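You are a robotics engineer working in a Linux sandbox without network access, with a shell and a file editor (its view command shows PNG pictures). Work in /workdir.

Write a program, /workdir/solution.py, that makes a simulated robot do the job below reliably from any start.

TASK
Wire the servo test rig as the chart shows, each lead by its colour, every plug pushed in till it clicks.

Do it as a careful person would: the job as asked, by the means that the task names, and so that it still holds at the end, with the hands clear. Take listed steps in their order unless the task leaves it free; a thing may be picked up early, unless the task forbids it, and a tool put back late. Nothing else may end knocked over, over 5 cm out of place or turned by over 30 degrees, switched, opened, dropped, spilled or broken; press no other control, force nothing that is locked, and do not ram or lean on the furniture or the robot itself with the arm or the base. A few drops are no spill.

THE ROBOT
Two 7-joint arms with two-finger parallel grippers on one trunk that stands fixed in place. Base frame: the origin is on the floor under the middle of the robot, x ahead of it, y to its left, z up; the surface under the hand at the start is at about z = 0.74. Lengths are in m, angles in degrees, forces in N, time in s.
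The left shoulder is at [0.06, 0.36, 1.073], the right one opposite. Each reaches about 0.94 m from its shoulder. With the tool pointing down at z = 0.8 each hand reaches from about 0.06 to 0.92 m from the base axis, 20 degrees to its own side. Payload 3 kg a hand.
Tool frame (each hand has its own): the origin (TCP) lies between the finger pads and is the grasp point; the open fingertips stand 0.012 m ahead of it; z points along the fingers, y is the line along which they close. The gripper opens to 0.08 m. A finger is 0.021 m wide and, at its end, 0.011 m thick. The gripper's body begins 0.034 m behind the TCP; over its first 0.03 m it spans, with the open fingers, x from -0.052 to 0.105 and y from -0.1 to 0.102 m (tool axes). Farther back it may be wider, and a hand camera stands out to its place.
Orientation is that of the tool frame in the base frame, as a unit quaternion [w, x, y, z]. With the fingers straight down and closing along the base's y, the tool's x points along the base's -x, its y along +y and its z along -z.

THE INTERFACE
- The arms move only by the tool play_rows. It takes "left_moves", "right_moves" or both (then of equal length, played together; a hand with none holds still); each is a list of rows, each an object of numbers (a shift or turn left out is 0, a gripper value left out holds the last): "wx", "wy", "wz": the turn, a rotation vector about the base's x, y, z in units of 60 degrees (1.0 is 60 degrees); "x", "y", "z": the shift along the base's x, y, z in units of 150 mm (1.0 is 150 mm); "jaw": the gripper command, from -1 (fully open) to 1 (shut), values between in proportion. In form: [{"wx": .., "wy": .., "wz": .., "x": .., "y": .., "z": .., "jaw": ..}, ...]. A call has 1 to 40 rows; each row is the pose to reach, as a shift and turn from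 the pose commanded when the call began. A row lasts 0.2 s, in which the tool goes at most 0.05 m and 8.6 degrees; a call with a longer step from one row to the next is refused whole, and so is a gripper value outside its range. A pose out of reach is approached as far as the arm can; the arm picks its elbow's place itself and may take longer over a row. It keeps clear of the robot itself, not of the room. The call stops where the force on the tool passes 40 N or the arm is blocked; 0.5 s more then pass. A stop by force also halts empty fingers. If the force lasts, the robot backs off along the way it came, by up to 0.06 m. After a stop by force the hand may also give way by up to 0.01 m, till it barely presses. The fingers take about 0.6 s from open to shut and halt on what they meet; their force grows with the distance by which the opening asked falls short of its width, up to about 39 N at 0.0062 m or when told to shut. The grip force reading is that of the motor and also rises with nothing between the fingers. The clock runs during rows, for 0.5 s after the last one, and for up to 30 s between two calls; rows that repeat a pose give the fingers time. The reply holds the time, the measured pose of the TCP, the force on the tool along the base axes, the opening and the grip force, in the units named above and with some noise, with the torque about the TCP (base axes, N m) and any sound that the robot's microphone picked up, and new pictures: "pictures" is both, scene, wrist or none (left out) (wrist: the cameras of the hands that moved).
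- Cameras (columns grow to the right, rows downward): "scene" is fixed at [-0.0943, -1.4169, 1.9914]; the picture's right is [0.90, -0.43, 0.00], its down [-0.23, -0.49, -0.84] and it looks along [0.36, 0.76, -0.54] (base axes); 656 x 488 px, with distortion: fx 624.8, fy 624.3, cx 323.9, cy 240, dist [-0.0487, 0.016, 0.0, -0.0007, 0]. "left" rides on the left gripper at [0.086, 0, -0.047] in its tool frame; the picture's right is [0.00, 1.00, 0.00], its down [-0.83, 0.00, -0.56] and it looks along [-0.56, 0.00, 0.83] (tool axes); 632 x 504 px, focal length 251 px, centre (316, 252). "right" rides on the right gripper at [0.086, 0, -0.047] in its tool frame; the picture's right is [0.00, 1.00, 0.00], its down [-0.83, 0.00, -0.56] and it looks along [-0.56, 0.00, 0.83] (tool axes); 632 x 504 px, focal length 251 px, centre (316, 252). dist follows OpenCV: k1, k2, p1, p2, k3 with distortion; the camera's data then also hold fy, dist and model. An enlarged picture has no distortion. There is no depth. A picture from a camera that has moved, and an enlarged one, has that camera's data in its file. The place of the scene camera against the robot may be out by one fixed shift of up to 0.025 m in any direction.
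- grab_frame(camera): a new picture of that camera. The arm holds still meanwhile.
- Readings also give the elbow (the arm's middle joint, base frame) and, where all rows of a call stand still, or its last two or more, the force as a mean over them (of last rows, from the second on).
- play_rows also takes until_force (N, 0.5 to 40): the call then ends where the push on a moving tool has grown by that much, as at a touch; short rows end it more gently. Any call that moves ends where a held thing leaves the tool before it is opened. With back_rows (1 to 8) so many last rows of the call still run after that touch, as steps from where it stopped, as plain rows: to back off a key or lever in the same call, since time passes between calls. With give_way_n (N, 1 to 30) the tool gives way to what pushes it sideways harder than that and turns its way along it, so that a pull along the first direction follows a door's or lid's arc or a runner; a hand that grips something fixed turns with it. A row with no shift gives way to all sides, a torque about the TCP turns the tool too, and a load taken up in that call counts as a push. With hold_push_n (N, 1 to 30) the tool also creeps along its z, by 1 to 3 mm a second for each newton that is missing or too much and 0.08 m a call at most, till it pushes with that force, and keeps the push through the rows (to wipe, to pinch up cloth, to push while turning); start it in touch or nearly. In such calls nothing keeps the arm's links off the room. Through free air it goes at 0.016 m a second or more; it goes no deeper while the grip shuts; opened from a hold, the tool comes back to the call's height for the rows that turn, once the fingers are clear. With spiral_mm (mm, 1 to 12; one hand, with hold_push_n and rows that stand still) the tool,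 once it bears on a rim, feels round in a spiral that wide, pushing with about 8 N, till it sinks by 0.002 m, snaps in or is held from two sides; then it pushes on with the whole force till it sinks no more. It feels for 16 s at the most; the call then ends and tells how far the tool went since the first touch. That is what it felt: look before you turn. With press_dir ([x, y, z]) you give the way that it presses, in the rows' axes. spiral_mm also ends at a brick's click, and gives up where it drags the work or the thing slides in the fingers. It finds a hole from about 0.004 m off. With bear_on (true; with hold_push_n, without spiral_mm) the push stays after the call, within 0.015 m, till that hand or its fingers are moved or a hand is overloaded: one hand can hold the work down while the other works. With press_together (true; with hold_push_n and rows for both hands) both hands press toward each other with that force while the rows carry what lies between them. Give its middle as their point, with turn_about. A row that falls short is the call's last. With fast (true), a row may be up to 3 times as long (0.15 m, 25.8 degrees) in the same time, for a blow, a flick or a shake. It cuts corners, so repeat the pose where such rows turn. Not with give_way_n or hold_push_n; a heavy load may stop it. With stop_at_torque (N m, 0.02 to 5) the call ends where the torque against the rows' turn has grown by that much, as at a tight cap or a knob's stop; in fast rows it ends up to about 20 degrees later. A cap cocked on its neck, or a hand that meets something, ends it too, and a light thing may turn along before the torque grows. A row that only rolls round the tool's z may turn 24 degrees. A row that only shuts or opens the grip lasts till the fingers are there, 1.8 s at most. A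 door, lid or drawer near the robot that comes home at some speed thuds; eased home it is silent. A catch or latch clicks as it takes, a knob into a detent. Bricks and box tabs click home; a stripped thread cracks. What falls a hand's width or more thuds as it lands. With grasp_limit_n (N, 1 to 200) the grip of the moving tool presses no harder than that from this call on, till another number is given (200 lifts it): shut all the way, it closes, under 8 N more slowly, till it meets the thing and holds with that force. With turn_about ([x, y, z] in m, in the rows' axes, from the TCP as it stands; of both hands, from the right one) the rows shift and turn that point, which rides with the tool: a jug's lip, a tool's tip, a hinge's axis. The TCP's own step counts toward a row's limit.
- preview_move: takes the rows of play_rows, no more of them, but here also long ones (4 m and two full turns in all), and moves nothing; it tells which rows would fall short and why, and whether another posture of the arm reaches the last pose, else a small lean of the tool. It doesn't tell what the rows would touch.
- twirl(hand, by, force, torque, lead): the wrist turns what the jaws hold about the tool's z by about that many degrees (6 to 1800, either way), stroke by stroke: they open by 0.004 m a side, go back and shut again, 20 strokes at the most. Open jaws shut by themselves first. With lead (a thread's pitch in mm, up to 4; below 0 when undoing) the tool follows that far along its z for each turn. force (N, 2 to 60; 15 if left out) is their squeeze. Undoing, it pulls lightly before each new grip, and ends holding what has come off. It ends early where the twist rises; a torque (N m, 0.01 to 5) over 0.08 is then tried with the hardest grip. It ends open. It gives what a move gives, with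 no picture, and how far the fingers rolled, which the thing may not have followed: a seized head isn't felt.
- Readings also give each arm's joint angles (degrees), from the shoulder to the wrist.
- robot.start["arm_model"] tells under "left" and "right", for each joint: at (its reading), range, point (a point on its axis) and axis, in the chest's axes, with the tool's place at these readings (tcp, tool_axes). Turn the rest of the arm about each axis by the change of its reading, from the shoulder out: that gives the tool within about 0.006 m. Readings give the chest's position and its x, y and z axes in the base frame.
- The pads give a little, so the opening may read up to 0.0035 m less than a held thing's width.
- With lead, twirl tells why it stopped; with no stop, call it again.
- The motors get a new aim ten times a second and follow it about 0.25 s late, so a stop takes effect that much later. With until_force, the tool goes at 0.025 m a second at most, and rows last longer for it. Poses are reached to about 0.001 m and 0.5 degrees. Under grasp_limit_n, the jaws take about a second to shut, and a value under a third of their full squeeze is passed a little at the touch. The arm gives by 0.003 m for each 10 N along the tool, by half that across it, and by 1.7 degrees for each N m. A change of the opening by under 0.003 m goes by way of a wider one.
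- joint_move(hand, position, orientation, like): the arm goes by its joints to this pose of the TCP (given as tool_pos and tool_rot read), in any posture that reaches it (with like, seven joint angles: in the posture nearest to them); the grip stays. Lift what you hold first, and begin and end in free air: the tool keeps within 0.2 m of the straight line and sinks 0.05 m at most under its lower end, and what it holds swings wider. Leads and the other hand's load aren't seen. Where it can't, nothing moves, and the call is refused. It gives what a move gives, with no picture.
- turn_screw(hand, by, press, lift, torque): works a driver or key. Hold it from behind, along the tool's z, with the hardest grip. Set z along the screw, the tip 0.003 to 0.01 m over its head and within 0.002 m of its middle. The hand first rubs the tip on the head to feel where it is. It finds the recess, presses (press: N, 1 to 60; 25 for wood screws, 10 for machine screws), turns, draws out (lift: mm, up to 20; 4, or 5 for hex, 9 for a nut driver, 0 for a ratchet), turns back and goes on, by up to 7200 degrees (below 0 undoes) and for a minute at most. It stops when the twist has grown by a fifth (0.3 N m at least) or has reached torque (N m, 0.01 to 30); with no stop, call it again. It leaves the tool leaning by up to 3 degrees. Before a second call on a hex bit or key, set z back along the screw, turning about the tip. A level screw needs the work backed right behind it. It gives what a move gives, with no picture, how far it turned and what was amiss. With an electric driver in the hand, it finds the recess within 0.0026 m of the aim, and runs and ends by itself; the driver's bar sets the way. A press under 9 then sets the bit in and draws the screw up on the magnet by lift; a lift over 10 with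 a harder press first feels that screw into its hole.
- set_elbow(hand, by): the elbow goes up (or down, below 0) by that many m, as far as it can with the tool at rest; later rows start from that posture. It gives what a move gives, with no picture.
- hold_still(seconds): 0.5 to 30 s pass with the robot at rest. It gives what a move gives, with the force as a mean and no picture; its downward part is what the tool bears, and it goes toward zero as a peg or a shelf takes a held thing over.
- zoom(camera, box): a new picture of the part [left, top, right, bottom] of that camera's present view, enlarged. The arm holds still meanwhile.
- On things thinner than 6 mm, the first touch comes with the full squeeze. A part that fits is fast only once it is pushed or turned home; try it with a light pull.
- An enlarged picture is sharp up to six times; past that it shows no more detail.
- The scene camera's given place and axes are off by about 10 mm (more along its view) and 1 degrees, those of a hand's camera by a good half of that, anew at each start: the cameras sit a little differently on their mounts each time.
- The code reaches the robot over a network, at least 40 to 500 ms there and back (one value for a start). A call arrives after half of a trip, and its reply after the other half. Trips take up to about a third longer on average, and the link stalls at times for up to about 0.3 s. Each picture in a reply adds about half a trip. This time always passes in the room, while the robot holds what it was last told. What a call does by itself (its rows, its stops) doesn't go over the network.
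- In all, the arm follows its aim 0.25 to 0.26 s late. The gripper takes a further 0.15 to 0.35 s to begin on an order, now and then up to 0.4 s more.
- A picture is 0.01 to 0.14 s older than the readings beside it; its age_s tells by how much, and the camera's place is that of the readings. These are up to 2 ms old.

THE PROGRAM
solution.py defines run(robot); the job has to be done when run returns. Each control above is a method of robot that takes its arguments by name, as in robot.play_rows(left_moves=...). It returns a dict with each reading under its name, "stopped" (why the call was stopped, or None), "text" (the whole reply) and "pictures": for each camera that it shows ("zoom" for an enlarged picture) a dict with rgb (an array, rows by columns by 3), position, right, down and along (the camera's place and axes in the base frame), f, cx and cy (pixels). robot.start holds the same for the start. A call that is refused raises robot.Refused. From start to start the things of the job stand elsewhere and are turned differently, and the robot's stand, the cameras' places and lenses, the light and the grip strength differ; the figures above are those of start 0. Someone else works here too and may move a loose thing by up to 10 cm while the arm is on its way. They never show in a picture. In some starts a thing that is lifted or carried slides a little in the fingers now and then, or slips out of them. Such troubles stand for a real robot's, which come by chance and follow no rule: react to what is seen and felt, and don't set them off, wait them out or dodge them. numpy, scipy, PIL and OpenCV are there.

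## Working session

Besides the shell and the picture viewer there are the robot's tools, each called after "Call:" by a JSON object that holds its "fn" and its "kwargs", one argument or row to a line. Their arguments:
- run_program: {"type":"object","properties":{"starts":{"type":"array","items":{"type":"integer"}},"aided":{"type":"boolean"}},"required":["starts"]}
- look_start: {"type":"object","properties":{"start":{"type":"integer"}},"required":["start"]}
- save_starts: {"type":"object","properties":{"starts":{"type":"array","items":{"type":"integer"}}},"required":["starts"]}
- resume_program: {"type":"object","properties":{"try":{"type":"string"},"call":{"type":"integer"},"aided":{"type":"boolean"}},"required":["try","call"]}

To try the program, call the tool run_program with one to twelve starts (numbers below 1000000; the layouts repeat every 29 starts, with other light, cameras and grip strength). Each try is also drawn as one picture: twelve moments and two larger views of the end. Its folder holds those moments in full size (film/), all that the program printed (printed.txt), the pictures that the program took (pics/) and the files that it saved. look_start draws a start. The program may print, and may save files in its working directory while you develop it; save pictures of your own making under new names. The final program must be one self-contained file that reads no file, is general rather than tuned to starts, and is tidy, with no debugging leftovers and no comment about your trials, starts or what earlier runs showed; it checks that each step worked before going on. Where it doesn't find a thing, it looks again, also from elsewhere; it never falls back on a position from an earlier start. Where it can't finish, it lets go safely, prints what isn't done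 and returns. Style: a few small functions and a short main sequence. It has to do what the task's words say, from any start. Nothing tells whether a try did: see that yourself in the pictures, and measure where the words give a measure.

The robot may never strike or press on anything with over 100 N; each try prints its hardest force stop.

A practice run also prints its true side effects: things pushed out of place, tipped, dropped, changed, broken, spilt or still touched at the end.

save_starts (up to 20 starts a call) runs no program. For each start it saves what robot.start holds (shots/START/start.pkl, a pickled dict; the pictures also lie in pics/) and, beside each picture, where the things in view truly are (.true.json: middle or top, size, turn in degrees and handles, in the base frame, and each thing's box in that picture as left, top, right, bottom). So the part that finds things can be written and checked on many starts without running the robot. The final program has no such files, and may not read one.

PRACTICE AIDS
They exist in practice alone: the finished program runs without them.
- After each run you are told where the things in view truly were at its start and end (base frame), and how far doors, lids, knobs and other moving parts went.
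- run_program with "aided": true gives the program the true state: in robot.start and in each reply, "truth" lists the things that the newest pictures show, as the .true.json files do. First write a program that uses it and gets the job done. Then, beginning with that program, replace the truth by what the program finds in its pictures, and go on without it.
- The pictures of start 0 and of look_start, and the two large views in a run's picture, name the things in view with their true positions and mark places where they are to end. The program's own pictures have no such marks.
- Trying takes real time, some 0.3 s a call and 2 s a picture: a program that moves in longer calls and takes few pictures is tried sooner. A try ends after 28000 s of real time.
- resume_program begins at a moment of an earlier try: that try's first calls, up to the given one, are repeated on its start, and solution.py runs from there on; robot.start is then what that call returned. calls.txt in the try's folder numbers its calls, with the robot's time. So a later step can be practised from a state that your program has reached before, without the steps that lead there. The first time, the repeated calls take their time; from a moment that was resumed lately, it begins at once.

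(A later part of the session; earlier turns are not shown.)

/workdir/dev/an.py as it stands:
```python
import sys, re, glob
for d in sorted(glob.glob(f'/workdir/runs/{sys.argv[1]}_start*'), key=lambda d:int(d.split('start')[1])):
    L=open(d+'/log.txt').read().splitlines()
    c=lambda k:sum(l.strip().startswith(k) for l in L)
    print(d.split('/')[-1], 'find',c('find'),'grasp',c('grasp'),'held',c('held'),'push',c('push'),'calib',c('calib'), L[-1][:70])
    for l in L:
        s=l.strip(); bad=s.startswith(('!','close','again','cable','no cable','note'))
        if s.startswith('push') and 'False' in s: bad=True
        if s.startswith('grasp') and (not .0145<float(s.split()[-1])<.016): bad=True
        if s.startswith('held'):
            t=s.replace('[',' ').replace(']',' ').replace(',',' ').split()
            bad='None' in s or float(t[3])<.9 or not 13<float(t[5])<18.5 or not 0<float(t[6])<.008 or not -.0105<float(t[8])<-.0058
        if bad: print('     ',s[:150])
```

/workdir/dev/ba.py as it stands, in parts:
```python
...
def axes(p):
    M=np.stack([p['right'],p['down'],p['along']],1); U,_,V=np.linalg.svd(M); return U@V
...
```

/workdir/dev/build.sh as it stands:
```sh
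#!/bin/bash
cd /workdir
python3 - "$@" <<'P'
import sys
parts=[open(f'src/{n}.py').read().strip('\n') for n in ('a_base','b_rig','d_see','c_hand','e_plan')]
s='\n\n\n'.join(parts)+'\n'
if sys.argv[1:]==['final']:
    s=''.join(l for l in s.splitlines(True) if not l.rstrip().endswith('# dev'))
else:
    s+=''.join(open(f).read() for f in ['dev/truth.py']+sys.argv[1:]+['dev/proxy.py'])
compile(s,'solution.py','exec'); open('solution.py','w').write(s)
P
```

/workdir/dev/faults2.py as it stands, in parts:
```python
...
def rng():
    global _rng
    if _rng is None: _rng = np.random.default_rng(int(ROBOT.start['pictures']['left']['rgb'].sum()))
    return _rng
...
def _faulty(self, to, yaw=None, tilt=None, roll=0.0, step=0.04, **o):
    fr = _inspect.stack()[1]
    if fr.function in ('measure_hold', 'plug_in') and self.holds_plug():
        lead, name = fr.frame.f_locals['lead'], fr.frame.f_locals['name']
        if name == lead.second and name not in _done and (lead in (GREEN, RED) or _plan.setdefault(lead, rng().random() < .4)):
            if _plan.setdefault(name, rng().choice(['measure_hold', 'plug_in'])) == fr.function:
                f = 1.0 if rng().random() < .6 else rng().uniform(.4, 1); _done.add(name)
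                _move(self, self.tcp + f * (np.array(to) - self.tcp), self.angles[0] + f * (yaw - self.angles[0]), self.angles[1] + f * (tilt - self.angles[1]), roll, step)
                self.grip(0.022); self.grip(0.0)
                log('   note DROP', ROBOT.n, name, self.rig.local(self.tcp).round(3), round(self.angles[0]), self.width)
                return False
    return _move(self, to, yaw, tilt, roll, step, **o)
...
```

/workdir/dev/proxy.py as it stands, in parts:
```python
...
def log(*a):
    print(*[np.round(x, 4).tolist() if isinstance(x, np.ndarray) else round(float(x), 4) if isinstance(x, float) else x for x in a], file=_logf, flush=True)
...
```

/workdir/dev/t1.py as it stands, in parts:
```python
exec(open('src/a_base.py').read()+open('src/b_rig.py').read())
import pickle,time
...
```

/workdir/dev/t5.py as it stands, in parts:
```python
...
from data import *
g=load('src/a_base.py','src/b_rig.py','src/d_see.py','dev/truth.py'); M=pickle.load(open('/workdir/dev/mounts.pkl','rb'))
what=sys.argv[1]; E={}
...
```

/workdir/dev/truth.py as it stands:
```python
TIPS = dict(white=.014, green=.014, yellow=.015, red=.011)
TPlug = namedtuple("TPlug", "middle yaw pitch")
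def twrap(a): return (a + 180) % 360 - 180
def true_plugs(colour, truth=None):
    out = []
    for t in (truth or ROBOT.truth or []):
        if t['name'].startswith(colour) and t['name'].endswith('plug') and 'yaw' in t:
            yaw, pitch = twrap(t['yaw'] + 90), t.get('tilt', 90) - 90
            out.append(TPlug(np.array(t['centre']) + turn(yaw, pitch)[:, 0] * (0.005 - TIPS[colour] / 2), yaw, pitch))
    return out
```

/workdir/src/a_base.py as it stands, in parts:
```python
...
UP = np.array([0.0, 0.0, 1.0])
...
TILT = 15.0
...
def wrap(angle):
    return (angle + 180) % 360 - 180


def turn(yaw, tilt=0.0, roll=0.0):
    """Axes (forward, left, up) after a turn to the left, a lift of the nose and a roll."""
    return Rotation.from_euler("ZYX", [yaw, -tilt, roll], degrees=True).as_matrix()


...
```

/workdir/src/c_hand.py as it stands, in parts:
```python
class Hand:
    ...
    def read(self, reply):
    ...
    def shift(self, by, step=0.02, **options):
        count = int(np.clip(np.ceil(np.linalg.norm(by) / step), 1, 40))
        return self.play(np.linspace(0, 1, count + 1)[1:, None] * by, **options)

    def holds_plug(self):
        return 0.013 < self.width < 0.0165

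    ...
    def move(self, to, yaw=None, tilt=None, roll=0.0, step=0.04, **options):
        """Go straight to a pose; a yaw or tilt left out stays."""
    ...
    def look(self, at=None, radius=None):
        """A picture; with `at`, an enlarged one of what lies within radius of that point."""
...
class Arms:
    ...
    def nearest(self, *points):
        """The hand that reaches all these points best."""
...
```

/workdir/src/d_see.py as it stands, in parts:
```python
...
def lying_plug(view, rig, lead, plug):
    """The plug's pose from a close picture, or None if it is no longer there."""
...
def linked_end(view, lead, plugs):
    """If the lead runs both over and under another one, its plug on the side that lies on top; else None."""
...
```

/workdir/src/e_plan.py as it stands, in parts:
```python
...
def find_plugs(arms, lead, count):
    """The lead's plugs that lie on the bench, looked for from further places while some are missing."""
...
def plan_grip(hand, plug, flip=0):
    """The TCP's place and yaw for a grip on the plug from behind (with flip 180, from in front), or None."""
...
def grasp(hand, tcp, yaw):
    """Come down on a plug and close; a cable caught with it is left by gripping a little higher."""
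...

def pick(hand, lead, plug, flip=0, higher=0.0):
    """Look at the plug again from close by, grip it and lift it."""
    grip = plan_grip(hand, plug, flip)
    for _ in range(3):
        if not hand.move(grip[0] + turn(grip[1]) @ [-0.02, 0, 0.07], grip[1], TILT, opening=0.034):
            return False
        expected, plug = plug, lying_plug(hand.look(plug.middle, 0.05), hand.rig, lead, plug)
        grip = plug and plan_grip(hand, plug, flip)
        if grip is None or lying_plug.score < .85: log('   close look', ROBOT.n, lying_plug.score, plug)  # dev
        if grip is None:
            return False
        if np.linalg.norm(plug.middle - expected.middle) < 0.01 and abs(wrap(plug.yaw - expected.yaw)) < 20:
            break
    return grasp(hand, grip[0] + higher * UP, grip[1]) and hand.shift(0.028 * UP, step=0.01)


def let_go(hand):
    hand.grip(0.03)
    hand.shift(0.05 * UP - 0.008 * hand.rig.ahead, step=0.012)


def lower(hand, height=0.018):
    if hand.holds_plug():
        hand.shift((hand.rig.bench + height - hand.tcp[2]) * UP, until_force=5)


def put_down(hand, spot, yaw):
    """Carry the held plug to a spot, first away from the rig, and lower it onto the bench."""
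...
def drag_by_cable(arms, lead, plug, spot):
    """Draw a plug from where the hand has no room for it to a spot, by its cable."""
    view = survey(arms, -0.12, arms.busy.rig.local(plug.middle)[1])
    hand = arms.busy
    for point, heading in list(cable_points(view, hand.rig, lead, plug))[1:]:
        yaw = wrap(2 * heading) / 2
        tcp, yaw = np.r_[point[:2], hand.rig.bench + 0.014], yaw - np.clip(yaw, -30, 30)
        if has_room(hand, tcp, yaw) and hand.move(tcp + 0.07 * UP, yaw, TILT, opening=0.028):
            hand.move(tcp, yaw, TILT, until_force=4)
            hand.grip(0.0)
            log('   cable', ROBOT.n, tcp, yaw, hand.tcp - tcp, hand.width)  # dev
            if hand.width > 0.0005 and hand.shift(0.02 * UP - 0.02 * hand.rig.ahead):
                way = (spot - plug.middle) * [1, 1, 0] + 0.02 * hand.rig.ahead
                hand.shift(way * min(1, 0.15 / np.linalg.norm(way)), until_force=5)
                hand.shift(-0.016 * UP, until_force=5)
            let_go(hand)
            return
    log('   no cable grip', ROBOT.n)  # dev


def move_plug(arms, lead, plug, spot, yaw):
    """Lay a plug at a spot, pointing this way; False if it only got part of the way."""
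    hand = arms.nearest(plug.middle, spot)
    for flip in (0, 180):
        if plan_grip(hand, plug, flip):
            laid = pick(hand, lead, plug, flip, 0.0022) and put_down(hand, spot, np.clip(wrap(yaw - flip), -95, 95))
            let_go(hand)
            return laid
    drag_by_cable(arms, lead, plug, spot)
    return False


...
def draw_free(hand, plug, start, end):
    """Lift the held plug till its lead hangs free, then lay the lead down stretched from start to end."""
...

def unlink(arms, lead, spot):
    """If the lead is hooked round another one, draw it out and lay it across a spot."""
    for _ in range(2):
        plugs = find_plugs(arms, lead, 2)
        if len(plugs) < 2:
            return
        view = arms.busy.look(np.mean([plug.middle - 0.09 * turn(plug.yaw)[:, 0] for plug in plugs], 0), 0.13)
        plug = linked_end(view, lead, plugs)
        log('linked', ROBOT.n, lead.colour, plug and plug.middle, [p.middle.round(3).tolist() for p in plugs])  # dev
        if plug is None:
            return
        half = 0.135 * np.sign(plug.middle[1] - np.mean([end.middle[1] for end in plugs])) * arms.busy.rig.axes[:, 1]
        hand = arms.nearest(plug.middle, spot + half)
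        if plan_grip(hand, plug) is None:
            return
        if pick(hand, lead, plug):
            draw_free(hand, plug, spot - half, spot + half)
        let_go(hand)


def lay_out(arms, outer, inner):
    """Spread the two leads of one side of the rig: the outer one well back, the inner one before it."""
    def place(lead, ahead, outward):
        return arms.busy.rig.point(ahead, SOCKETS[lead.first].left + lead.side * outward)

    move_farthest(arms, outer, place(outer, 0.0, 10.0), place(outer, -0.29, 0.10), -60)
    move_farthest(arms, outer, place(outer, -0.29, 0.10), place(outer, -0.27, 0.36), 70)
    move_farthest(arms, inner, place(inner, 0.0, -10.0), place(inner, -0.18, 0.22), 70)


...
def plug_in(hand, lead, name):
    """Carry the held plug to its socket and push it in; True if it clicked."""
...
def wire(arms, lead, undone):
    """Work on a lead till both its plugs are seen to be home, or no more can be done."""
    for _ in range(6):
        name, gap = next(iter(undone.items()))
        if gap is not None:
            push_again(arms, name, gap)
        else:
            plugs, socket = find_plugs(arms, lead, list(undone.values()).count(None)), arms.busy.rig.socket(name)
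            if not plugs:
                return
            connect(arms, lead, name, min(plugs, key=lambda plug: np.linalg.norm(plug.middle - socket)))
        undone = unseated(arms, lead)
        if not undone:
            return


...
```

Call:
{"fn": "run_program", "kwargs": {
  "starts": [1,2,3,8,15,19,26,0],
  "aided": true
}}

```text
start 1: the program ran to its end; ended at 718 s after 411 calls; force stops 0; side effects: none; picture: runs/021_start1/film.png
truly, at the start (base frame, m): yellow stop lead middle [0.578, 0.179, 0.743]; yellow stop plug middle [0.666, 0.235, 0.747], turned -72.0 degrees; yellow stop plug middle [0.682, 0.185, 0.747], turned -72.0 degrees; red power lead middle [0.605, 0.33, 0.743]; red power plug middle [0.708, 0.332, 0.747], turned -104.0 degrees; red power plug middle [0.696, 0.281, 0.747], turned -104.0 degrees; green bus lead middle [0.561, -0.119, 0.743]; green bus plug middle [0.661, -0.086, 0.747], turned -86.0 degrees; green bus plug middle [0.664, -0.138, 0.747], turned -86.0 degrees; white bus lead middle [0.579, 0.009, 0.743]; white bus plug middle [0.68, 0.034, 0.747], turned -90.0 degrees; white bus plug middle [0.68, -0.018, 0.747], turned -90.0 degrees; green trial ball middle [0.715, -0.345, 0.758], turned 90.0 degrees; red trial ball middle [0.715, -0.395, 0.758], turned 90.0 degrees
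truly, at the end (base frame, m): yellow stop lead middle [0.665, 0.247, 0.762]; yellow stop plug middle [0.753, 0.335, 0.782], turned -90.0 degrees; yellow stop plug middle [0.753, 0.163, 0.782], turned -90.0 degrees; red power lead middle [0.658, 0.181, 0.762]; red power plug middle [0.751, 0.245, 0.782], turned -90.0 degrees; red power plug middle [0.751, 0.115, 0.782], turned -90.0 degrees; green bus lead middle [0.664, -0.021, 0.766]; green bus plug middle [0.753, 0.067, 0.782], turned -90.0 degrees; green bus plug middle [0.753, -0.113, 0.782], turned -90.0 degrees; white bus lead middle [0.66, -0.08, 0.763]; white bus plug middle [0.752, -0.003, 0.782], turned -90.0 degrees; white bus plug middle [0.753, -0.157, 0.782], turned -90.0 degrees; orange jaw middle [0.566, -0.436, 0.748], turned 120.0 degrees; white jaw middle [0.628, -0.437, 0.748], turned 120.0 degrees; green trial ball middle [0.715, -0.345, 0.758], turned 90.0 degrees; red trial ball middle [0.715, -0.395, 0.758], turned 90.0 degrees

start 2: the program ran to its end; ended at 636 s after 371 calls; force stops 0; side effects: none; picture: runs/021_start2/film.png
truly, at the start (base frame, m): yellow stop lead middle [0.61, 0.223, 0.743]; yellow stop plug middle [0.7, 0.277, 0.747], turned -73.0 degrees; yellow stop plug middle [0.715, 0.228, 0.747], turned -73.0 degrees; red power lead middle [0.543, 0.357, 0.743]; red power plug middle [0.642, 0.332, 0.747], turned -119.0 degrees; red power plug middle [0.617, 0.286, 0.747], turned -119.0 degrees; green bus lead middle [0.582, -0.104, 0.743]; green bus plug middle [0.662, -0.037, 0.747], turned -64.0 degrees; green bus plug middle [0.685, -0.084, 0.747], turned -64.0 degrees; white bus lead middle [0.58, 0.022, 0.743]; white bus plug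 middle [0.659, 0.091, 0.747], turned -63.0 degrees; white bus plug middle [0.683, 0.045, 0.747], turned -63.0 degrees; green trial ball middle [0.715, -0.295, 0.758], turned 90.0 degrees; orange jaw middle [0.567, -0.386, 0.748], turned 120.0 degrees; red trial ball middle [0.715, -0.345, 0.758], turned 90.0 degrees; white jaw middle [0.628, -0.387, 0.748], turned 120.0 degrees
truly, at the end (base frame, m): yellow stop lead middle [0.663, 0.297, 0.762]; yellow stop plug middle [0.753, 0.385, 0.782], turned -89.0 degrees; yellow stop plug middle [0.753, 0.213, 0.782], turned -90.0 degrees; red power lead middle [0.657, 0.23, 0.763]; red power plug middle [0.751, 0.295, 0.782], turned -90.0 degrees; red power plug middle [0.751, 0.165, 0.782], turned -90.0 degrees; green bus lead middle [0.663, 0.028, 0.764]; green bus plug middle [0.752, 0.117, 0.782], turned -90.0 degrees; green bus plug middle [0.752, -0.063, 0.781], turned -90.0 degrees; white bus lead middle [0.661, -0.034, 0.762]; white bus plug middle [0.752, 0.047, 0.782], turned -90.0 degrees; white bus plug middle [0.752, -0.107, 0.782], turned -89.0 degrees; orange jaw middle [0.567, -0.386, 0.748], turned 120.0 degrees; white jaw middle [0.628, -0.387, 0.748], turned 120.0 degrees; red trial ball middle [0.715, -0.345, 0.758], turned 90.0 degrees; yellow trial ball middle [0.715, -0.395, 0.758], turned 90.0 degrees

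start 3: the program ran to its end; ended at 666 s after 425 calls; force stops 0; side effects: none; picture: runs/021_start3/film.png
truly, at the start (base frame, m): yellow stop lead middle [0.591, 0.05, 0.743]; yellow stop plug middle [0.677, 0.109, 0.747], turned -70.0 degrees; yellow stop plug middle [0.695, 0.06, 0.747], turned -70.0 degrees; red power lead middle [0.554, 0.293, 0.743]; red power plug middle [0.655, 0.272, 0.747], turned -116.0 degrees; red power plug middle [0.632, 0.226, 0.747], turned -116.0 degrees; green bus lead middle [0.594, -0.213, 0.743]; green bus plug middle [0.672, -0.143, 0.747], turned -62.0 degrees; green bus plug middle [0.696, -0.189, 0.747], turned -62.0 degrees; white bus lead middle [0.56, -0.043, 0.743]; white bus plug middle [0.66, -0.014, 0.747], turned -88.0 degrees; white bus plug middle [0.662, -0.066, 0.747], turned -88.0 degrees; green trial ball middle [0.715, -0.395, 0.758], turned 90.0 degrees
truly, at the end (base frame, m): yellow stop lead middle [0.664, 0.196, 0.761]; yellow stop plug middle [0.753, 0.285, 0.782], turned -90.0 degrees; yellow stop plug middle [0.753, 0.113, 0.782], turned -90.0 degrees; red power lead middle [0.646, 0.115, 0.757]; red power plug middle [0.729, 0.193, 0.749], turned -75.0 degrees; red power plug middle [0.751, 0.065, 0.782], turned -90.0 degrees; green bus lead middle [0.663, -0.072, 0.765]; green bus plug middle [0.752, 0.017, 0.782], turned -89.0 degrees; green bus plug middle [0.753, -0.163, 0.782], turned -90.0 degrees; white bus lead middle [0.66, -0.129, 0.762]; white bus plug middle [0.752, -0.053, 0.782], turned -89.0 degrees; white bus plug middle [0.752, -0.207, 0.782], turned -91.0 degrees; orange jaw middle [0.566, -0.486, 0.748], turned 120.0 degrees; white jaw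 middle [0.628, -0.487, 0.748], turned 120.0 degrees; green trial ball middle [0.715, -0.395, 0.758], turned 90.0 degrees; red trial ball middle [0.715, -0.445, 0.758], turned 90.0 degrees
Not done: the red lead is not home in power unit OUT.

start 8: the program ran to its end; ended at 658 s after 385 calls; force stops 0; side effects: none; picture: runs/021_start8/film.png
truly, at the start (base frame, m): yellow stop lead middle [0.567, 0.166, 0.743]; yellow stop plug middle [0.671, 0.166, 0.747], turned -105.0 degrees; yellow stop plug middle [0.658, 0.116, 0.747], turned -105.0 degrees; red power lead middle [0.616, 0.251, 0.743]; red power plug middle [0.709, 0.295, 0.747], turned -79.0 degrees; red power plug middle [0.719, 0.244, 0.747], turned -79.0 degrees; green bus lead middle [0.585, -0.114, 0.743]; green bus plug middle [0.689, -0.115, 0.747], turned -105.0 degrees; green bus plug middle [0.676, -0.165, 0.747], turned -105.0 degrees; white bus lead middle [0.536, 0.048, 0.743]; white bus plug middle [0.638, 0.07, 0.747], turned -92.0 degrees; white bus plug middle [0.636, 0.018, 0.747], turned -92.0 degrees; green trial ball middle [0.715, -0.395, 0.758], turned 90.0 degrees; red trial ball middle [0.715, -0.445, 0.758], turned 90.0 degrees; white jaw middle [0.628, -0.487, 0.748], turned 120.0 degrees; orange jaw middle [0.567, -0.486, 0.748], turned 120.0 degrees
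truly, at the end (base frame, m): yellow stop lead middle [0.663, 0.2, 0.762]; yellow stop plug middle [0.753, 0.285, 0.782], turned -90.0 degrees; yellow stop plug middle [0.753, 0.113, 0.782], turned -90.0 degrees; red power lead middle [0.657, 0.129, 0.762]; red power plug middle [0.751, 0.195, 0.782], turned -90.0 degrees; red power plug middle [0.751, 0.065, 0.782], turned -90.0 degrees; green bus lead middle [0.664, -0.071, 0.765]; green bus plug middle [0.752, 0.017, 0.782], turned -90.0 degrees; green bus plug middle [0.753, -0.163, 0.782], turned -90.0 degrees; white bus lead middle [0.66, -0.129, 0.762]; white bus plug middle [0.752, -0.053, 0.782], turned -90.0 degrees; white bus plug middle [0.752, -0.207, 0.782], turned -91.0 degrees; orange jaw middle [0.567, -0.486, 0.748], turned 120.0 degrees; white jaw middle [0.628, -0.487, 0.748], turned 120.0 degrees; green trial ball middle [0.715, -0.395, 0.758], turned 90.0 degrees; red trial ball middle [0.715, -0.445, 0.758], turned 90.0 degrees

start 15: the program ran to its end; ended at 870 s after 407 calls; force stops 1, the hardest at 40 N; side effects: none; picture: runs/021_start15/film.png
truly, at the start (base frame, m): yellow stop lead middle [0.567, 0.142, 0.745]; yellow stop plug middle [0.667, 0.176, 0.747], turned -85.0 degrees; yellow stop plug middle [0.668, 0.122, 0.748], turned -85.0 degrees; red power lead middle [0.522, 0.244, 0.743]; red power plug middle [0.61, 0.298, 0.747], turned -73.0 degrees; red power plug middle [0.625, 0.249, 0.747], turned -73.0 degrees; green bus lead middle [0.574, -0.105, 0.743]; green bus plug middle [0.664, -0.051, 0.747], turned -73.0 degrees; green bus plug middle [0.679, -0.101, 0.747], turned -73.0 degrees; white bus lead middle [0.61, 0.089,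 0.743]; white bus plug middle [0.714, 0.076, 0.747], turned -112.0 degrees; white bus plug middle [0.695, 0.027, 0.747], turned -112.0 degrees; green trial ball middle [0.715, -0.345, 0.758], turned 90.0 degrees; red trial ball middle [0.715, -0.395, 0.758], turned 90.0 degrees; yellow trial ball middle [0.715, -0.445, 0.758], turned 90.0 degrees; white jaw middle [0.628, -0.437, 0.748], turned 120.0 degrees
truly, at the end (base frame, m): yellow stop lead middle [0.663, 0.248, 0.761]; yellow stop plug middle [0.753, 0.335, 0.782], turned -90.0 degrees; yellow stop plug middle [0.753, 0.163, 0.782], turned -91.0 degrees; red power lead middle [0.657, 0.179, 0.763]; red power plug middle [0.751, 0.245, 0.782], turned -90.0 degrees; red power plug middle [0.751, 0.115, 0.782], turned -90.0 degrees; green bus lead middle [0.664, -0.022, 0.765]; green bus plug middle [0.752, 0.067, 0.782], turned -90.0 degrees; green bus plug middle [0.752, -0.113, 0.781], turned -90.0 degrees; white bus lead middle [0.662, -0.077, 0.763]; white bus plug middle [0.752, -0.003, 0.782], turned -90.0 degrees; white bus plug middle [0.752, -0.157, 0.782], turned -90.0 degrees; orange jaw middle [0.566, -0.436, 0.748], turned 120.0 degrees; white jaw middle [0.628, -0.437, 0.748], turned 120.0 degrees; green trial ball middle [0.715, -0.345, 0.758], turned 90.0 degrees; red trial ball middle [0.715, -0.395, 0.758], turned 90.0 degrees

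start 19: the program ran to its end; ended at 661 s after 390 calls; force stops 1, the hardest at 40 N; side effects: none; picture: runs/021_start19/film.png
truly, at the start (base frame, m): yellow stop lead middle [0.568, 0.24, 0.743]; yellow stop plug middle [0.673, 0.233, 0.747], turned -108.0 degrees; yellow stop plug middle [0.656, 0.183, 0.747], turned -108.0 degrees; red power lead middle [0.567, 0.369, 0.743]; red power plug middle [0.669, 0.363, 0.747], turned -108.0 degrees; red power plug middle [0.653, 0.313, 0.747], turned -108.0 degrees; green bus lead middle [0.581, -0.1, 0.743]; green bus plug middle [0.668, -0.042, 0.747], turned -71.0 degrees; green bus plug middle [0.686, -0.091, 0.747], turned -71.0 degrees; white bus lead middle [0.574, 0.082, 0.743]; white bus plug middle [0.677, 0.1, 0.747], turned -94.0 degrees; white bus plug middle [0.673, 0.048, 0.747], turned -94.0 degrees; green trial ball middle [0.715, -0.295, 0.758], turned 90.0 degrees; red trial ball middle [0.715, -0.345, 0.758], turned 90.0 degrees; orange jaw middle [0.567, -0.386, 0.748], turned 120.0 degrees; white jaw middle [0.628, -0.387, 0.748], turned 120.0 degrees
truly, at the end (base frame, m): yellow stop lead middle [0.664, 0.297, 0.762]; yellow stop plug middle [0.753, 0.385, 0.782], turned -90.0 degrees; yellow stop plug middle [0.753, 0.213, 0.782], turned -90.0 degrees; red power lead middle [0.657, 0.23, 0.762]; red power plug middle [0.751, 0.295, 0.782], turned -90.0 degrees; red power plug middle [0.751, 0.165, 0.782], turned -90.0 degrees; green bus lead middle [0.663, 0.028, 0.764]; green bus plug middle [0.752, 0.117, 0.782], turned -90.0 degrees; green bus plug middle [0.752, -0.063, 0.781], turned -90.0 degrees; white bus lead middle [0.662, -0.027, 0.762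]; white bus plug middle [0.752, 0.047, 0.782], turned -90.0 degrees; white bus plug middle [0.752, -0.107, 0.782], turned -89.0 degrees; orange jaw middle [0.567, -0.386, 0.748], turned 120.0 degrees; white jaw middle [0.628, -0.387, 0.748], turned 120.0 degrees; red trial ball middle [0.715, -0.345, 0.758], turned 90.0 degrees; yellow trial ball middle [0.715, -0.395, 0.758], turned 90.0 degrees

start 26: the program ran to its end; ended at 674 s after 398 calls; force stops 0; side effects: none; picture: runs/021_start26/film.png
truly, at the start (base frame, m): yellow stop lead middle [0.604, 0.193, 0.743]; yellow stop plug middle [0.699, 0.238, 0.747], turned -79.0 degrees; yellow stop plug middle [0.709, 0.187, 0.747], turned -79.0 degrees; red power lead middle [0.588, 0.297, 0.743]; red power plug middle [0.668, 0.362, 0.747], turned -66.0 degrees; red power plug middle [0.69, 0.314, 0.747], turned -66.0 degrees; green bus lead middle [0.485, -0.077, 0.744]; green bus plug middle [0.576, -0.025, 0.748], turned -74.0 degrees; green bus plug middle [0.59, -0.075, 0.747], turned -74.0 degrees; white bus lead middle [0.564, -0.021, 0.743]; white bus plug middle [0.652, 0.036, 0.747], turned -72.0 degrees; white bus plug middle [0.669, -0.014, 0.747], turned -72.0 degrees; green trial ball middle [0.715, -0.345, 0.758], turned 90.0 degrees; red trial ball middle [0.715, -0.395, 0.758], turned 90.0 degrees; orange jaw middle [0.567, -0.436, 0.748], turned 120.0 degrees; white jaw middle [0.628, -0.437, 0.748], turned 120.0 degrees
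truly, at the end (base frame, m): yellow stop lead middle [0.664, 0.248, 0.762]; yellow stop plug middle [0.753, 0.335, 0.782], turned -90.0 degrees; yellow stop plug middle [0.753, 0.163, 0.782], turned -90.0 degrees; red power lead middle [0.657, 0.179, 0.763]; red power plug middle [0.751, 0.245, 0.782], turned -90.0 degrees; red power plug middle [0.751, 0.115, 0.782], turned -90.0 degrees; green bus lead middle [0.663, -0.021, 0.766]; green bus plug middle [0.752, 0.067, 0.782], turned -90.0 degrees; green bus plug middle [0.753, -0.112, 0.782], turned -90.0 degrees; white bus lead middle [0.661, -0.081, 0.762]; white bus plug middle [0.752, -0.003, 0.782], turned -90.0 degrees; white bus plug middle [0.752, -0.156, 0.782], turned -90.0 degrees; orange jaw middle [0.567, -0.436, 0.748], turned 120.0 degrees; white jaw middle [0.628, -0.437, 0.748], turned 120.0 degrees; green trial ball middle [0.715, -0.345, 0.758], turned 90.0 degrees; red trial ball middle [0.715, -0.395, 0.758], turned 90.0 degrees

start 0: the program ran to its end; ended at 662 s after 339 calls; force stops 0; side effects: none; picture: runs/021_start0/film.png
truly, at the start (base frame, m): yellow stop lead middle [0.569, 0.209, 0.743]; yellow stop plug middle [0.674, 0.199, 0.747], turned -110.0 degrees; yellow stop plug middle [0.656, 0.15, 0.747], turned -110.0 degrees; red power lead middle [0.54, 0.337, 0.743]; red power plug middle [0.636, 0.375, 0.747], turned -83.0 degrees; red power plug middle [0.642, 0.323, 0.747], turned -83.0 degrees; green bus lead middle [0.587, -0.111, 0.743]; green bus plug middle [0.669, -0.046, 0.747], turned -66.0 degrees; green bus plug middle [0.69, -0.094, 0.747], turned -66.0 degrees; white bus lead middle [0.605, 0.056, 0.743]; white bus plug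 middle [0.698, 0.104, 0.747], turned -77.0 degrees; white bus plug middle [0.71, 0.054, 0.747], turned -77.0 degrees; green trial ball middle [0.715, -0.295, 0.758], turned 90.0 degrees; red trial ball middle [0.715, -0.345, 0.758], turned 90.0 degrees; orange jaw middle [0.566, -0.386, 0.748], turned 120.0 degrees; white jaw middle [0.628, -0.387, 0.748], turned 120.0 degrees
truly, at the end (base frame, m): yellow stop lead middle [0.664, 0.297, 0.762]; yellow stop plug middle [0.753, 0.385, 0.782], turned -90.0 degrees; yellow stop plug middle [0.753, 0.213, 0.782], turned -90.0 degrees; red power lead middle [0.657, 0.229, 0.762]; red power plug middle [0.751, 0.295, 0.782], turned -90.0 degrees; red power plug middle [0.751, 0.165, 0.782], turned -90.0 degrees; green bus lead middle [0.663, 0.028, 0.765]; green bus plug middle [0.753, 0.117, 0.782], turned -90.0 degrees; green bus plug middle [0.752, -0.063, 0.782], turned -90.0 degrees; white bus lead middle [0.66, -0.03, 0.762]; white bus plug middle [0.752, 0.047, 0.782], turned -90.0 degrees; white bus plug middle [0.752, -0.107, 0.782], turned -89.0 degrees; orange jaw middle [0.566, -0.386, 0.748], turned 120.0 degrees; white jaw middle [0.628, -0.387, 0.748], turned 120.0 degrees; red trial ball middle [0.715, -0.345, 0.758], turned 90.0 degrees; yellow trial ball middle [0.715, -0.395, 0.758], turned 90.0 degrees
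```

```bash
cd /workdir; dev/build.sh final; python3 dev/an.py 021
```

```text
021_start0 find 17 grasp 16 held 10 push 8 calib 2 real time 700 calls 339 pictures 72 elbow 0.4692
      held 174 left 0.9916 0.0147 11.8616 [0.0037, -0.0005, -0.0106]
      note DROP 240 base servo IN [-0.045, -0.228, 0.01] 0 0.0
      held 257 right 0.9088 0.0151 25.8589 [0.0013, -0.0005, -0.0076]
      note DROP 304 power unit OUT [-0.06, 0.13, 0.013] 0 0.0
      held 320 left 0.9929 0.015 23.2001 [0.002, -0.0006, -0.0072]
021_start1 find 21 grasp 18 held 10 push 8 calib 2 real time 766 calls 411 pictures 84 elbow 0.4197
      note DROP 160 emergency stop OUT [-0.045, 0.22, 0.008] 0 0.0
      cable 172 [0.7022, 0.2898, 0.7535] 0.0 [0.0006, 0.0006, 0.0008] 0.0032
      note DROP 235 base servo OUT [-0.136, -0.287, 0.025] -32 0.0002
      held 251 right 0.9209 0.015 12.6278 [0.0074, -0.0004, -0.0107]
      held 295 right 0.9825 0.015 22.7101 [0.0051, -0.0003, -0.0104]
      note DROP 298 base servo IN [-0.048, -0.227, 0.012] 0 0.0001
      cable 311 [0.69, -0.0847, 0.7537] -4.1057 [-0.0001, -0.0003, 0.001] 0.0029
      held 330 right 0.7645 0.0151 13.3219 [0.0044, -0.0002, -0.0117]
      note DROP 373 power unit OUT [-0.169, 0.149, 0.026] 43 0.0
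      grasp 385 left [0.6169, 0.2726, 0.7563] yaw 72.99 [0.0003, -0.0004, 0.0023] width 0.0167
      held 392 left 0.9998 0.0153 17.2947 [0.0074, -0.0002, -0.0121]
021_start2 find 19 grasp 18 held 10 push 8 calib 2 real time 680 calls 371 pictures 78 elbow 0.4379
      note DROP 154 emergency stop OUT [-0.119, 0.221, 0.026] 8 0.0004
      note DROP 213 base servo OUT [-0.122, -0.274, 0.026] -9 0.0
      note DROP 274 base servo IN [-0.075, -0.229, 0.015] 0 0.0
      held 291 right 0.9999 0.015 29.0314 [0.0036, -0.0004, -0.0099]
      note DROP 335 power unit OUT [-0.077, 0.13, 0.017] 0 0.0
      held 351 left 0.9963 0.0153 23.5532 [0.003, -0.0003, -0.007]
021_start3 find 27 grasp 16 held 9 push 7 calib 2 real time 753 calls 425 pictures 105 elbow 0.4002
      note DROP 200 base servo OUT [-0.079, -0.272, 0.017] 0 0.0
      held 216 right 0.9885 0.0147 13.3071 [0.0092, 0.0001, -0.01]
      note DROP 257 base servo IN [-0.115, -0.227, 0.025] 0 0.0
      held 273 right 0.8973 0.0149 24.2599 [0.0026, 0.0, -0.0083]
      note DROP 318 power unit OUT [-0.044, 0.131, 0.006] 0 0.0
      close look 327 0.9992 Plug(middle=array([0.72972163, 0.19363726, 0.74706783]), yaw=np.float64(17.0469537992837), pitch=0.0)
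      close look 335 1.0 Plug(middle=array([0.73001989, 0.1935628 , 0.74706783]), yaw=np.float64(16.87257271557928), pitch=0.0)
      close look 343 0.9999 Plug(middle=array([0.72987842, 0.19373779, 0.74706783]), yaw=np.float64(16.891042866887176), pitch=0.0)
      close look 351 0.9997 Plug(middle=array([0.72993664, 0.19357353, 0.74706783]), yaw=np.float64(16.70868524227558), pitch=0.0)
      close look 370 1.0 Plug(middle=array([0.72996075, 0.1936808 , 0.74706783]), yaw=np.float64(17.102138022237796), pitch=0.0)
      close look 378 1.0 Plug(middle=array([0.72983835, 0.19352365, 0.74706783]), yaw=np.float64(16.847288143555176), pitch=0.0)
      close look 386 1.0 Plug(middle=array([0.73006573, 0.19336125, 0.74706783]), yaw=np.float64(16.98711819162861), pitch=0.0)
      close look 394 1.0 Plug(middle=array([0.72991325, 0.19343752, 0.74706783]), yaw=np.float64(17.113073367878286), pitch=0.0)
      close look 402 0.9988 Plug(middle=array([0.73005088, 0.19310237, 0.74706783]), yaw=np.float64(17.097924842433116), pitch=0.0)
      close look 410 0.9993 Plug(middle=array([0.72986382, 0.19367921, 0.74706783]), yaw=np.float64(16.982190529136915), pitch=0.0)
021_start8 find 19 grasp 18 held 11 push 8 calib 2 real time 725 calls 385 pictures 79 elbow 0.4036
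      note DROP 246 base servo IN [-0.114, -0.226, 0.024] 0 0.0001
      held 262 right 1.0 0.0153 32.2963 [0.0049, -0.0015, -0.0095]
      held 282 right 0.9892 0.015 32.0644 [0.0043, -0.0015, -0.0092]
      held 301 right 0.8427 0.0148 19.3798 [0.0049, -0.0014, -0.0109]
      note DROP 346 power unit OUT [-0.047, 0.129, 0.011] 0 0.0
      held 362 left 0.9872 0.0151 22.9905 [0.0029, -0.0002, -0.007]
021_start15 find 20 grasp 17 held 13 push 10 calib 2 real time 835 calls 407 pictures 84 elbow 0.4508
      held 136 left 0.9732 0.0149 18.5773 [0.0025, 0.0004, -0.0091]
      note DROP 203 base servo OUT [-0.05, -0.272, 0.01] 0 0.0
      cable 215 [0.6947, -0.1183, 0.7534] 0.0 [0.0002, -0.0002, 0.001] 0.0028
      held 279 right 0.9847 0.0153 23.4647 [0.0029, 0.0001, -0.0096]
      note DROP 282 base servo IN [-0.045, -0.227, 0.011] 0 0.0003
      !! 294 stopped in row 3 (right hand): the force on the tool passed its limit at 40 N (the readings are from after the stop); the commanded pose is now
      cable 295 [0.6891, -0.0868, 0.7534] -5.5841 [0.0008, 0.0002, 0.0019] 0.0032
      held 314 right 1.0 0.0153 26.91 [0.0067, 0.0001, -0.0104]
      push 318 base servo IN False [-0.0054, 0.0002, -0.0058] 0.015
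      held 321 right 1.0 0.015 26.7336 [0.0065, 0.0001, -0.0102]
      push 325 base servo IN False [-0.004, 0.0001, -0.0042] 0.015
      held 328 right 1.0 0.015 26.7426 [0.0067, 0.0, -0.0101]
      note DROP 371 power unit OUT [-0.05, 0.13, 0.01] 0 0.0
      held 387 left 0.9974 0.0154 20.4843 [0.0035, 0.0003, -0.0068]
021_start19 find 20 grasp 18 held 9 push 8 calib 2 real time 712 calls 390 pictures 80 elbow 0.4403
      note DROP 154 emergency stop OUT [-0.115, 0.22, 0.027] 0 0.0
      note DROP 215 base servo OUT [-0.046, -0.272, 0.01] 0 0.0002
      !! 226 stopped in row 3 (right hand): the force on the tool passed its limit at 40 N (the readings are from after the stop); the commanded pose is now
      cable 227 [0.6994, -0.0681, 0.7541] 0.0 [0.0006, -0.0005, 0.0008] 0.0029
      note DROP 293 base servo IN [-0.115, -0.229, 0.026] 0 0.0
      held 309 right 1.0 0.015 29.3499 [0.0059, 0.0002, -0.0091]
      note DROP 356 power unit OUT [-0.115, 0.131, 0.025] 0 0.0001
      held 372 left 0.9984 0.0149 19.1684 [0.0023, 0.0002, -0.0068]
021_start26 find 20 grasp 18 held 10 push 8 calib 2 real time 719 calls 398 pictures 81 elbow 0.4501
      held 203 right 0.984 0.015 12.1448 [0.0049, -0.0001, -0.0085]
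      note DROP 206 base servo OUT [-0.049, -0.272, 0.008] 0 0.0
      cable 218 [0.6896, -0.119, 0.7535] 0.0 [-0.0003, -0.0003, 0.0008] 0.0023
      note DROP 281 base servo IN [-0.144, -0.223, 0.026] -23 0.0
      held 298 right 0.9757 0.0154 21.7636 [-0.0024, -0.0001, -0.0014]
      note DROP 360 power unit OUT [-0.114, 0.129, 0.025] 0 0.0
```

```bash
cd /workdir; grep -n "^29[2-9] " runs/021_start15/moves.txt | cut -c1-200; grep -n "^22[4-9] " runs/021_start19/moves.txt | cut -c1-200; grep -h "^calib" runs/021_start15/log.txt runs/021_start19/log.txt | cut -c1-140; for r in runs/021_start1 runs/021_start26 runs/021_start15 runs/021_start19; do grep -A3 "cable" $r/log.txt | grep "find" | cut -c1-100; done; grep -h "^calib" runs/0{12,18,19,20,21}*/log.txt | sed 's/.*\] [0-9]* \[//' | awk -F, '{print $3}' | sort | awk '{a[NR]=$1} END{print NR, a[1], a[int(NR*.05)], a[int(NR/2)], a[int(NR*.95)], a[NR]}'
```

```text
232:293 623.3 r [0.6889, -0.0865, 0.8246] F [0.0, 0.5, -0.5] w 0.0278 j [30, 39, -7, 106, -8, 23, 38] 
233:294 627.3 r [0.689, -0.0876, 0.7542] F [-0.9, 0.2, 0.3] w 0.0278 j [31, 48, -7, 102, -8, 18, 39] stopped in row 3 (right hand): the force on the tool passed its limit at 40 N (the readings are fro
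234:295 630.1 r [0.6899, -0.0866, 0.7553] F [-0.2, 0.5, 0.3] w 0.0032 j [31, 48, -7, 102, -8, 18, 39] 
235:296 631.5 r [0.6694, -0.087, 0.7748] F [-0.2, 0.0, 0.2] w 0.0032 j [32, 43, -8, 108, -8, 17, 40] 
236:297 638.5 r [0.5459, -0.0023, 0.7752] F [0.1, 0.3, -0.7] w 0.0032 j [52, 37, -14, 121, -10, 13, 56] 
237:298 640.1 r [0.5447, -0.002, 0.7593] F [0.0, 0.5, 0.1] w 0.0032 j [52, 39, -14, 120, -10, 12, 56] 
238:299 641.7 r [0.5448, -0.002, 0.7595] F [-0.4, -0.4, 0.4] w 0.0301 j [51, 39, -14, 120, -10, 12, 56] 
176:225 387.0 r [0.7, -0.0674, 0.8232] F [-0.6, -1.3, -0.1] w 0.028 j [36, 42, -12, 101, 2, 24, 26] 
177:226 390.7 r [0.7003, -0.0686, 0.7545] F [-0.9, 0.0, 0.6] w 0.028 j [35, 50, -10, 98, 3, 19, 26] stopped in row 3 (right hand): the force on the tool passed its limit at 40 N (the readings are from
178:227 391.9 r [0.7, -0.0686, 0.7549] F [-1.1, 0.8, 0.1] w 0.0029 j [35, 50, -10, 98, 3, 19, 26] 
179:228 392.9 r [0.681, -0.0689, 0.7731] F [0.5, 0.2, -1.1] w 0.0026 j [37, 46, -11, 104, 2, 18, 27] 
180:229 399.6 r [0.5406, -0.0167, 0.7742] F [-0.6, 0.6, 0.2] w 0.0026 j [55, 36, -17, 124, 1, 10, 40] 
calib left [0.765, 0.1135, 0.782, 0.0] 35 [0.7647, 0.1152, 0.7817, -0.2275] [-0.0046, 0.001, -0.0, -0.0039, -0.0121, 0.0018]
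calib right [0.77, 0.1255, 0.782, 0.0] 43 [0.7652, 0.1151, 0.7814, -0.0904] [-0.0046, 0.0032, 0.0089, -0.0026, -0.003, -0.0001]
calib left [0.771, 0.18, 0.782, 0.0] 34 [0.7649, 0.1655, 0.7814, -0.0458] [0.0046, -0.0033, 0.001, 0.0119, -0.0067, 0.0162]
calib right [0.772, 0.188, 0.782, 0.0] 43 [0.7646, 0.1654, 0.7821, 0.0349] [0.0015, -0.008, -0.0005, -0.0077, -0.0015, 0.01]
find 183 yellow 1 [(0.99, -190, 136, 44)]
find 321 green 1 [(0.99, -192, -143, -41)]
find 228 white 1 [(0.95, -191, -198, -49)]
find 225 white 1 [(0.99, -197, -200, -43), (0.52, -64, -538, 93)]
find 305 green 1 [(0.99, -190, -138, -40)]
find 237 white 1 [(0.93, -196, -207, -44)]
88 0.7806 0.7811 0.7817 0.7822 0.7827
```

```bash
cd /workdir; python3 - <<'E'
def sub(path, old, new):
    s = open(path).read(); assert s.count(old) == 1, (path, old, s.count(old)); open(path, 'w').write(s.replace(old, new))
def cut(path, a, b, new):
    s = open(path).read(); open(path, 'w').write(s[:s.index(a)] + new + s[s.index(b):])
c, e, a, d = 'src/c_hand.py', 'src/e_plan.py', 'src/a_base.py', 'src/d_see.py'
cut(e, 'def pick(', 'def let_go', '''def look_closely(hand, lead, plug, flip=0):
    """Where there is room, hover over the plug and look again: its pose, or None if it has gone."""
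    for _ in range(3):
        grip = plan_grip(hand, plug, flip)
        if grip is None:
            break
        if not hand.move(grip[0] + turn(grip[1]) @ [-0.02, 0, 0.07], grip[1], TILT, opening=0.034):
            return None
        before, plug = plug, lying_plug(hand.look(plug.middle, 0.05), hand.rig, lead, plug)
        if plug is None or lying_plug.score < .85: log('   close look', ROBOT.n, lying_plug.score, plug)  # dev
        if plug is None or np.linalg.norm(plug.middle - before.middle) < 0.01 and abs(wrap(plug.yaw - before.yaw)) < 20:
            break
    return plug


def pick(hand, tcp, yaw):
    return grasp(hand, tcp, yaw) and hand.shift(0.028 * UP, step=0.01) and hand.holds_plug()


''')
sub(e, '''def lower(hand, height=0.018):
    if hand.holds_plug():
        hand.shift((hand.rig.bench + height - hand.tcp[2]) * UP, until_force=5)
''', '''def lower(hand):
    if hand.holds_plug():
        hand.shift((hand.rig.bench + 0.018 - hand.tcp[2]) * UP, until_force=5)
''')
sub(e, "hand.rig.bench + 0.014], yaw - np.clip", "hand.rig.bench + 0.019], yaw - np.clip")
sub(e, '''            hand.move(tcp, yaw, TILT, until_force=4)
            hand.grip(0.0)
''', '''            hand.move(tcp, yaw, TILT, until_force=4)
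            hand.shift(-0.0045 * UP, step=0.0007, until_force=3)
            hand.grip(0.0)
''')
sub(e, '''        if plan_grip(hand, plug, flip):
            laid = pick(hand, lead, plug, flip, 0.0022) and put_down(hand, spot, np.clip(wrap(yaw - flip), -95, 95))
''', '''        plug = look_closely(hand, lead, plug, flip)
        if plug is None:
            return False
        if grip := plan_grip(hand, plug, flip):
            laid = (pick(hand, grip[0] + 0.0022 * UP, grip[1])
                    and put_down(hand, spot, np.clip(wrap(yaw - flip), -95, 95)))
''')
cut(e, 'def unlink(', 'def lay_out', '''def unlink(arms, lead, spot):
    """If a bus lead is hooked round another, whose pull would roll its flat plugs over, lay it free across a spot."""
    for _ in range(2):
        plugs = find_plugs(arms, lead, 2)
        if len(plugs) < 2:
            return
        view = arms.busy.look(np.mean([plug.middle - 0.09 * turn(plug.yaw)[:, 0] for plug in plugs], 0), 0.13)
        plug = linked_end(view, lead, plugs)
        log('linked', ROBOT.n, lead.colour, plug and plug.middle, [p.middle.round(3).tolist() for p in plugs])  # dev
        if plug is None:
            return
        half = 0.135 * np.sign(plug.middle[1] - np.mean([end.middle[1] for end in plugs])) * arms.busy.rig.axes[:, 1]
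        hand = arms.nearest(plug.middle, spot + half)
        plug = look_closely(hand, lead, plug)
        if grip := plug and plan_grip(hand, plug):
            if pick(hand, *grip):
                draw_free(hand, plug, spot - half, spot + half)
            let_go(hand)


''')
sub(e, '''    if plan_grip(hand, plug) is None:
        move_plug(arms, lead, plug, spot, yaw)
        return
    if pick(hand, lead, plug) and not plug_in(hand, lead, name) and hand.holds_plug():
        put_down(hand, spot, yaw)
    let_go(hand)
''', '''    plug = look_closely(hand, lead, plug)
    if grip := plug and plan_grip(hand, plug):
        if pick(hand, *grip) and not plug_in(hand, lead, name) and hand.holds_plug():
            put_down(hand, spot, yaw)
        let_go(hand)
    elif plug:
        move_plug(arms, lead, plug, spot, yaw)
''')
sub(e, '''    for _ in range(6):
        name, gap''', '''    for _ in range(7):
        name, gap''')
sub('dev/faults2.py', "rng().choice(['measure_hold', 'plug_in'])", "rng().choice(['measure_hold', 'plug_in', 'plug_in'])")
E
dev/build.sh final; awk 'length>120' solution.py; dev/build.sh dev/faults2.py
```

```text
(no output)
```

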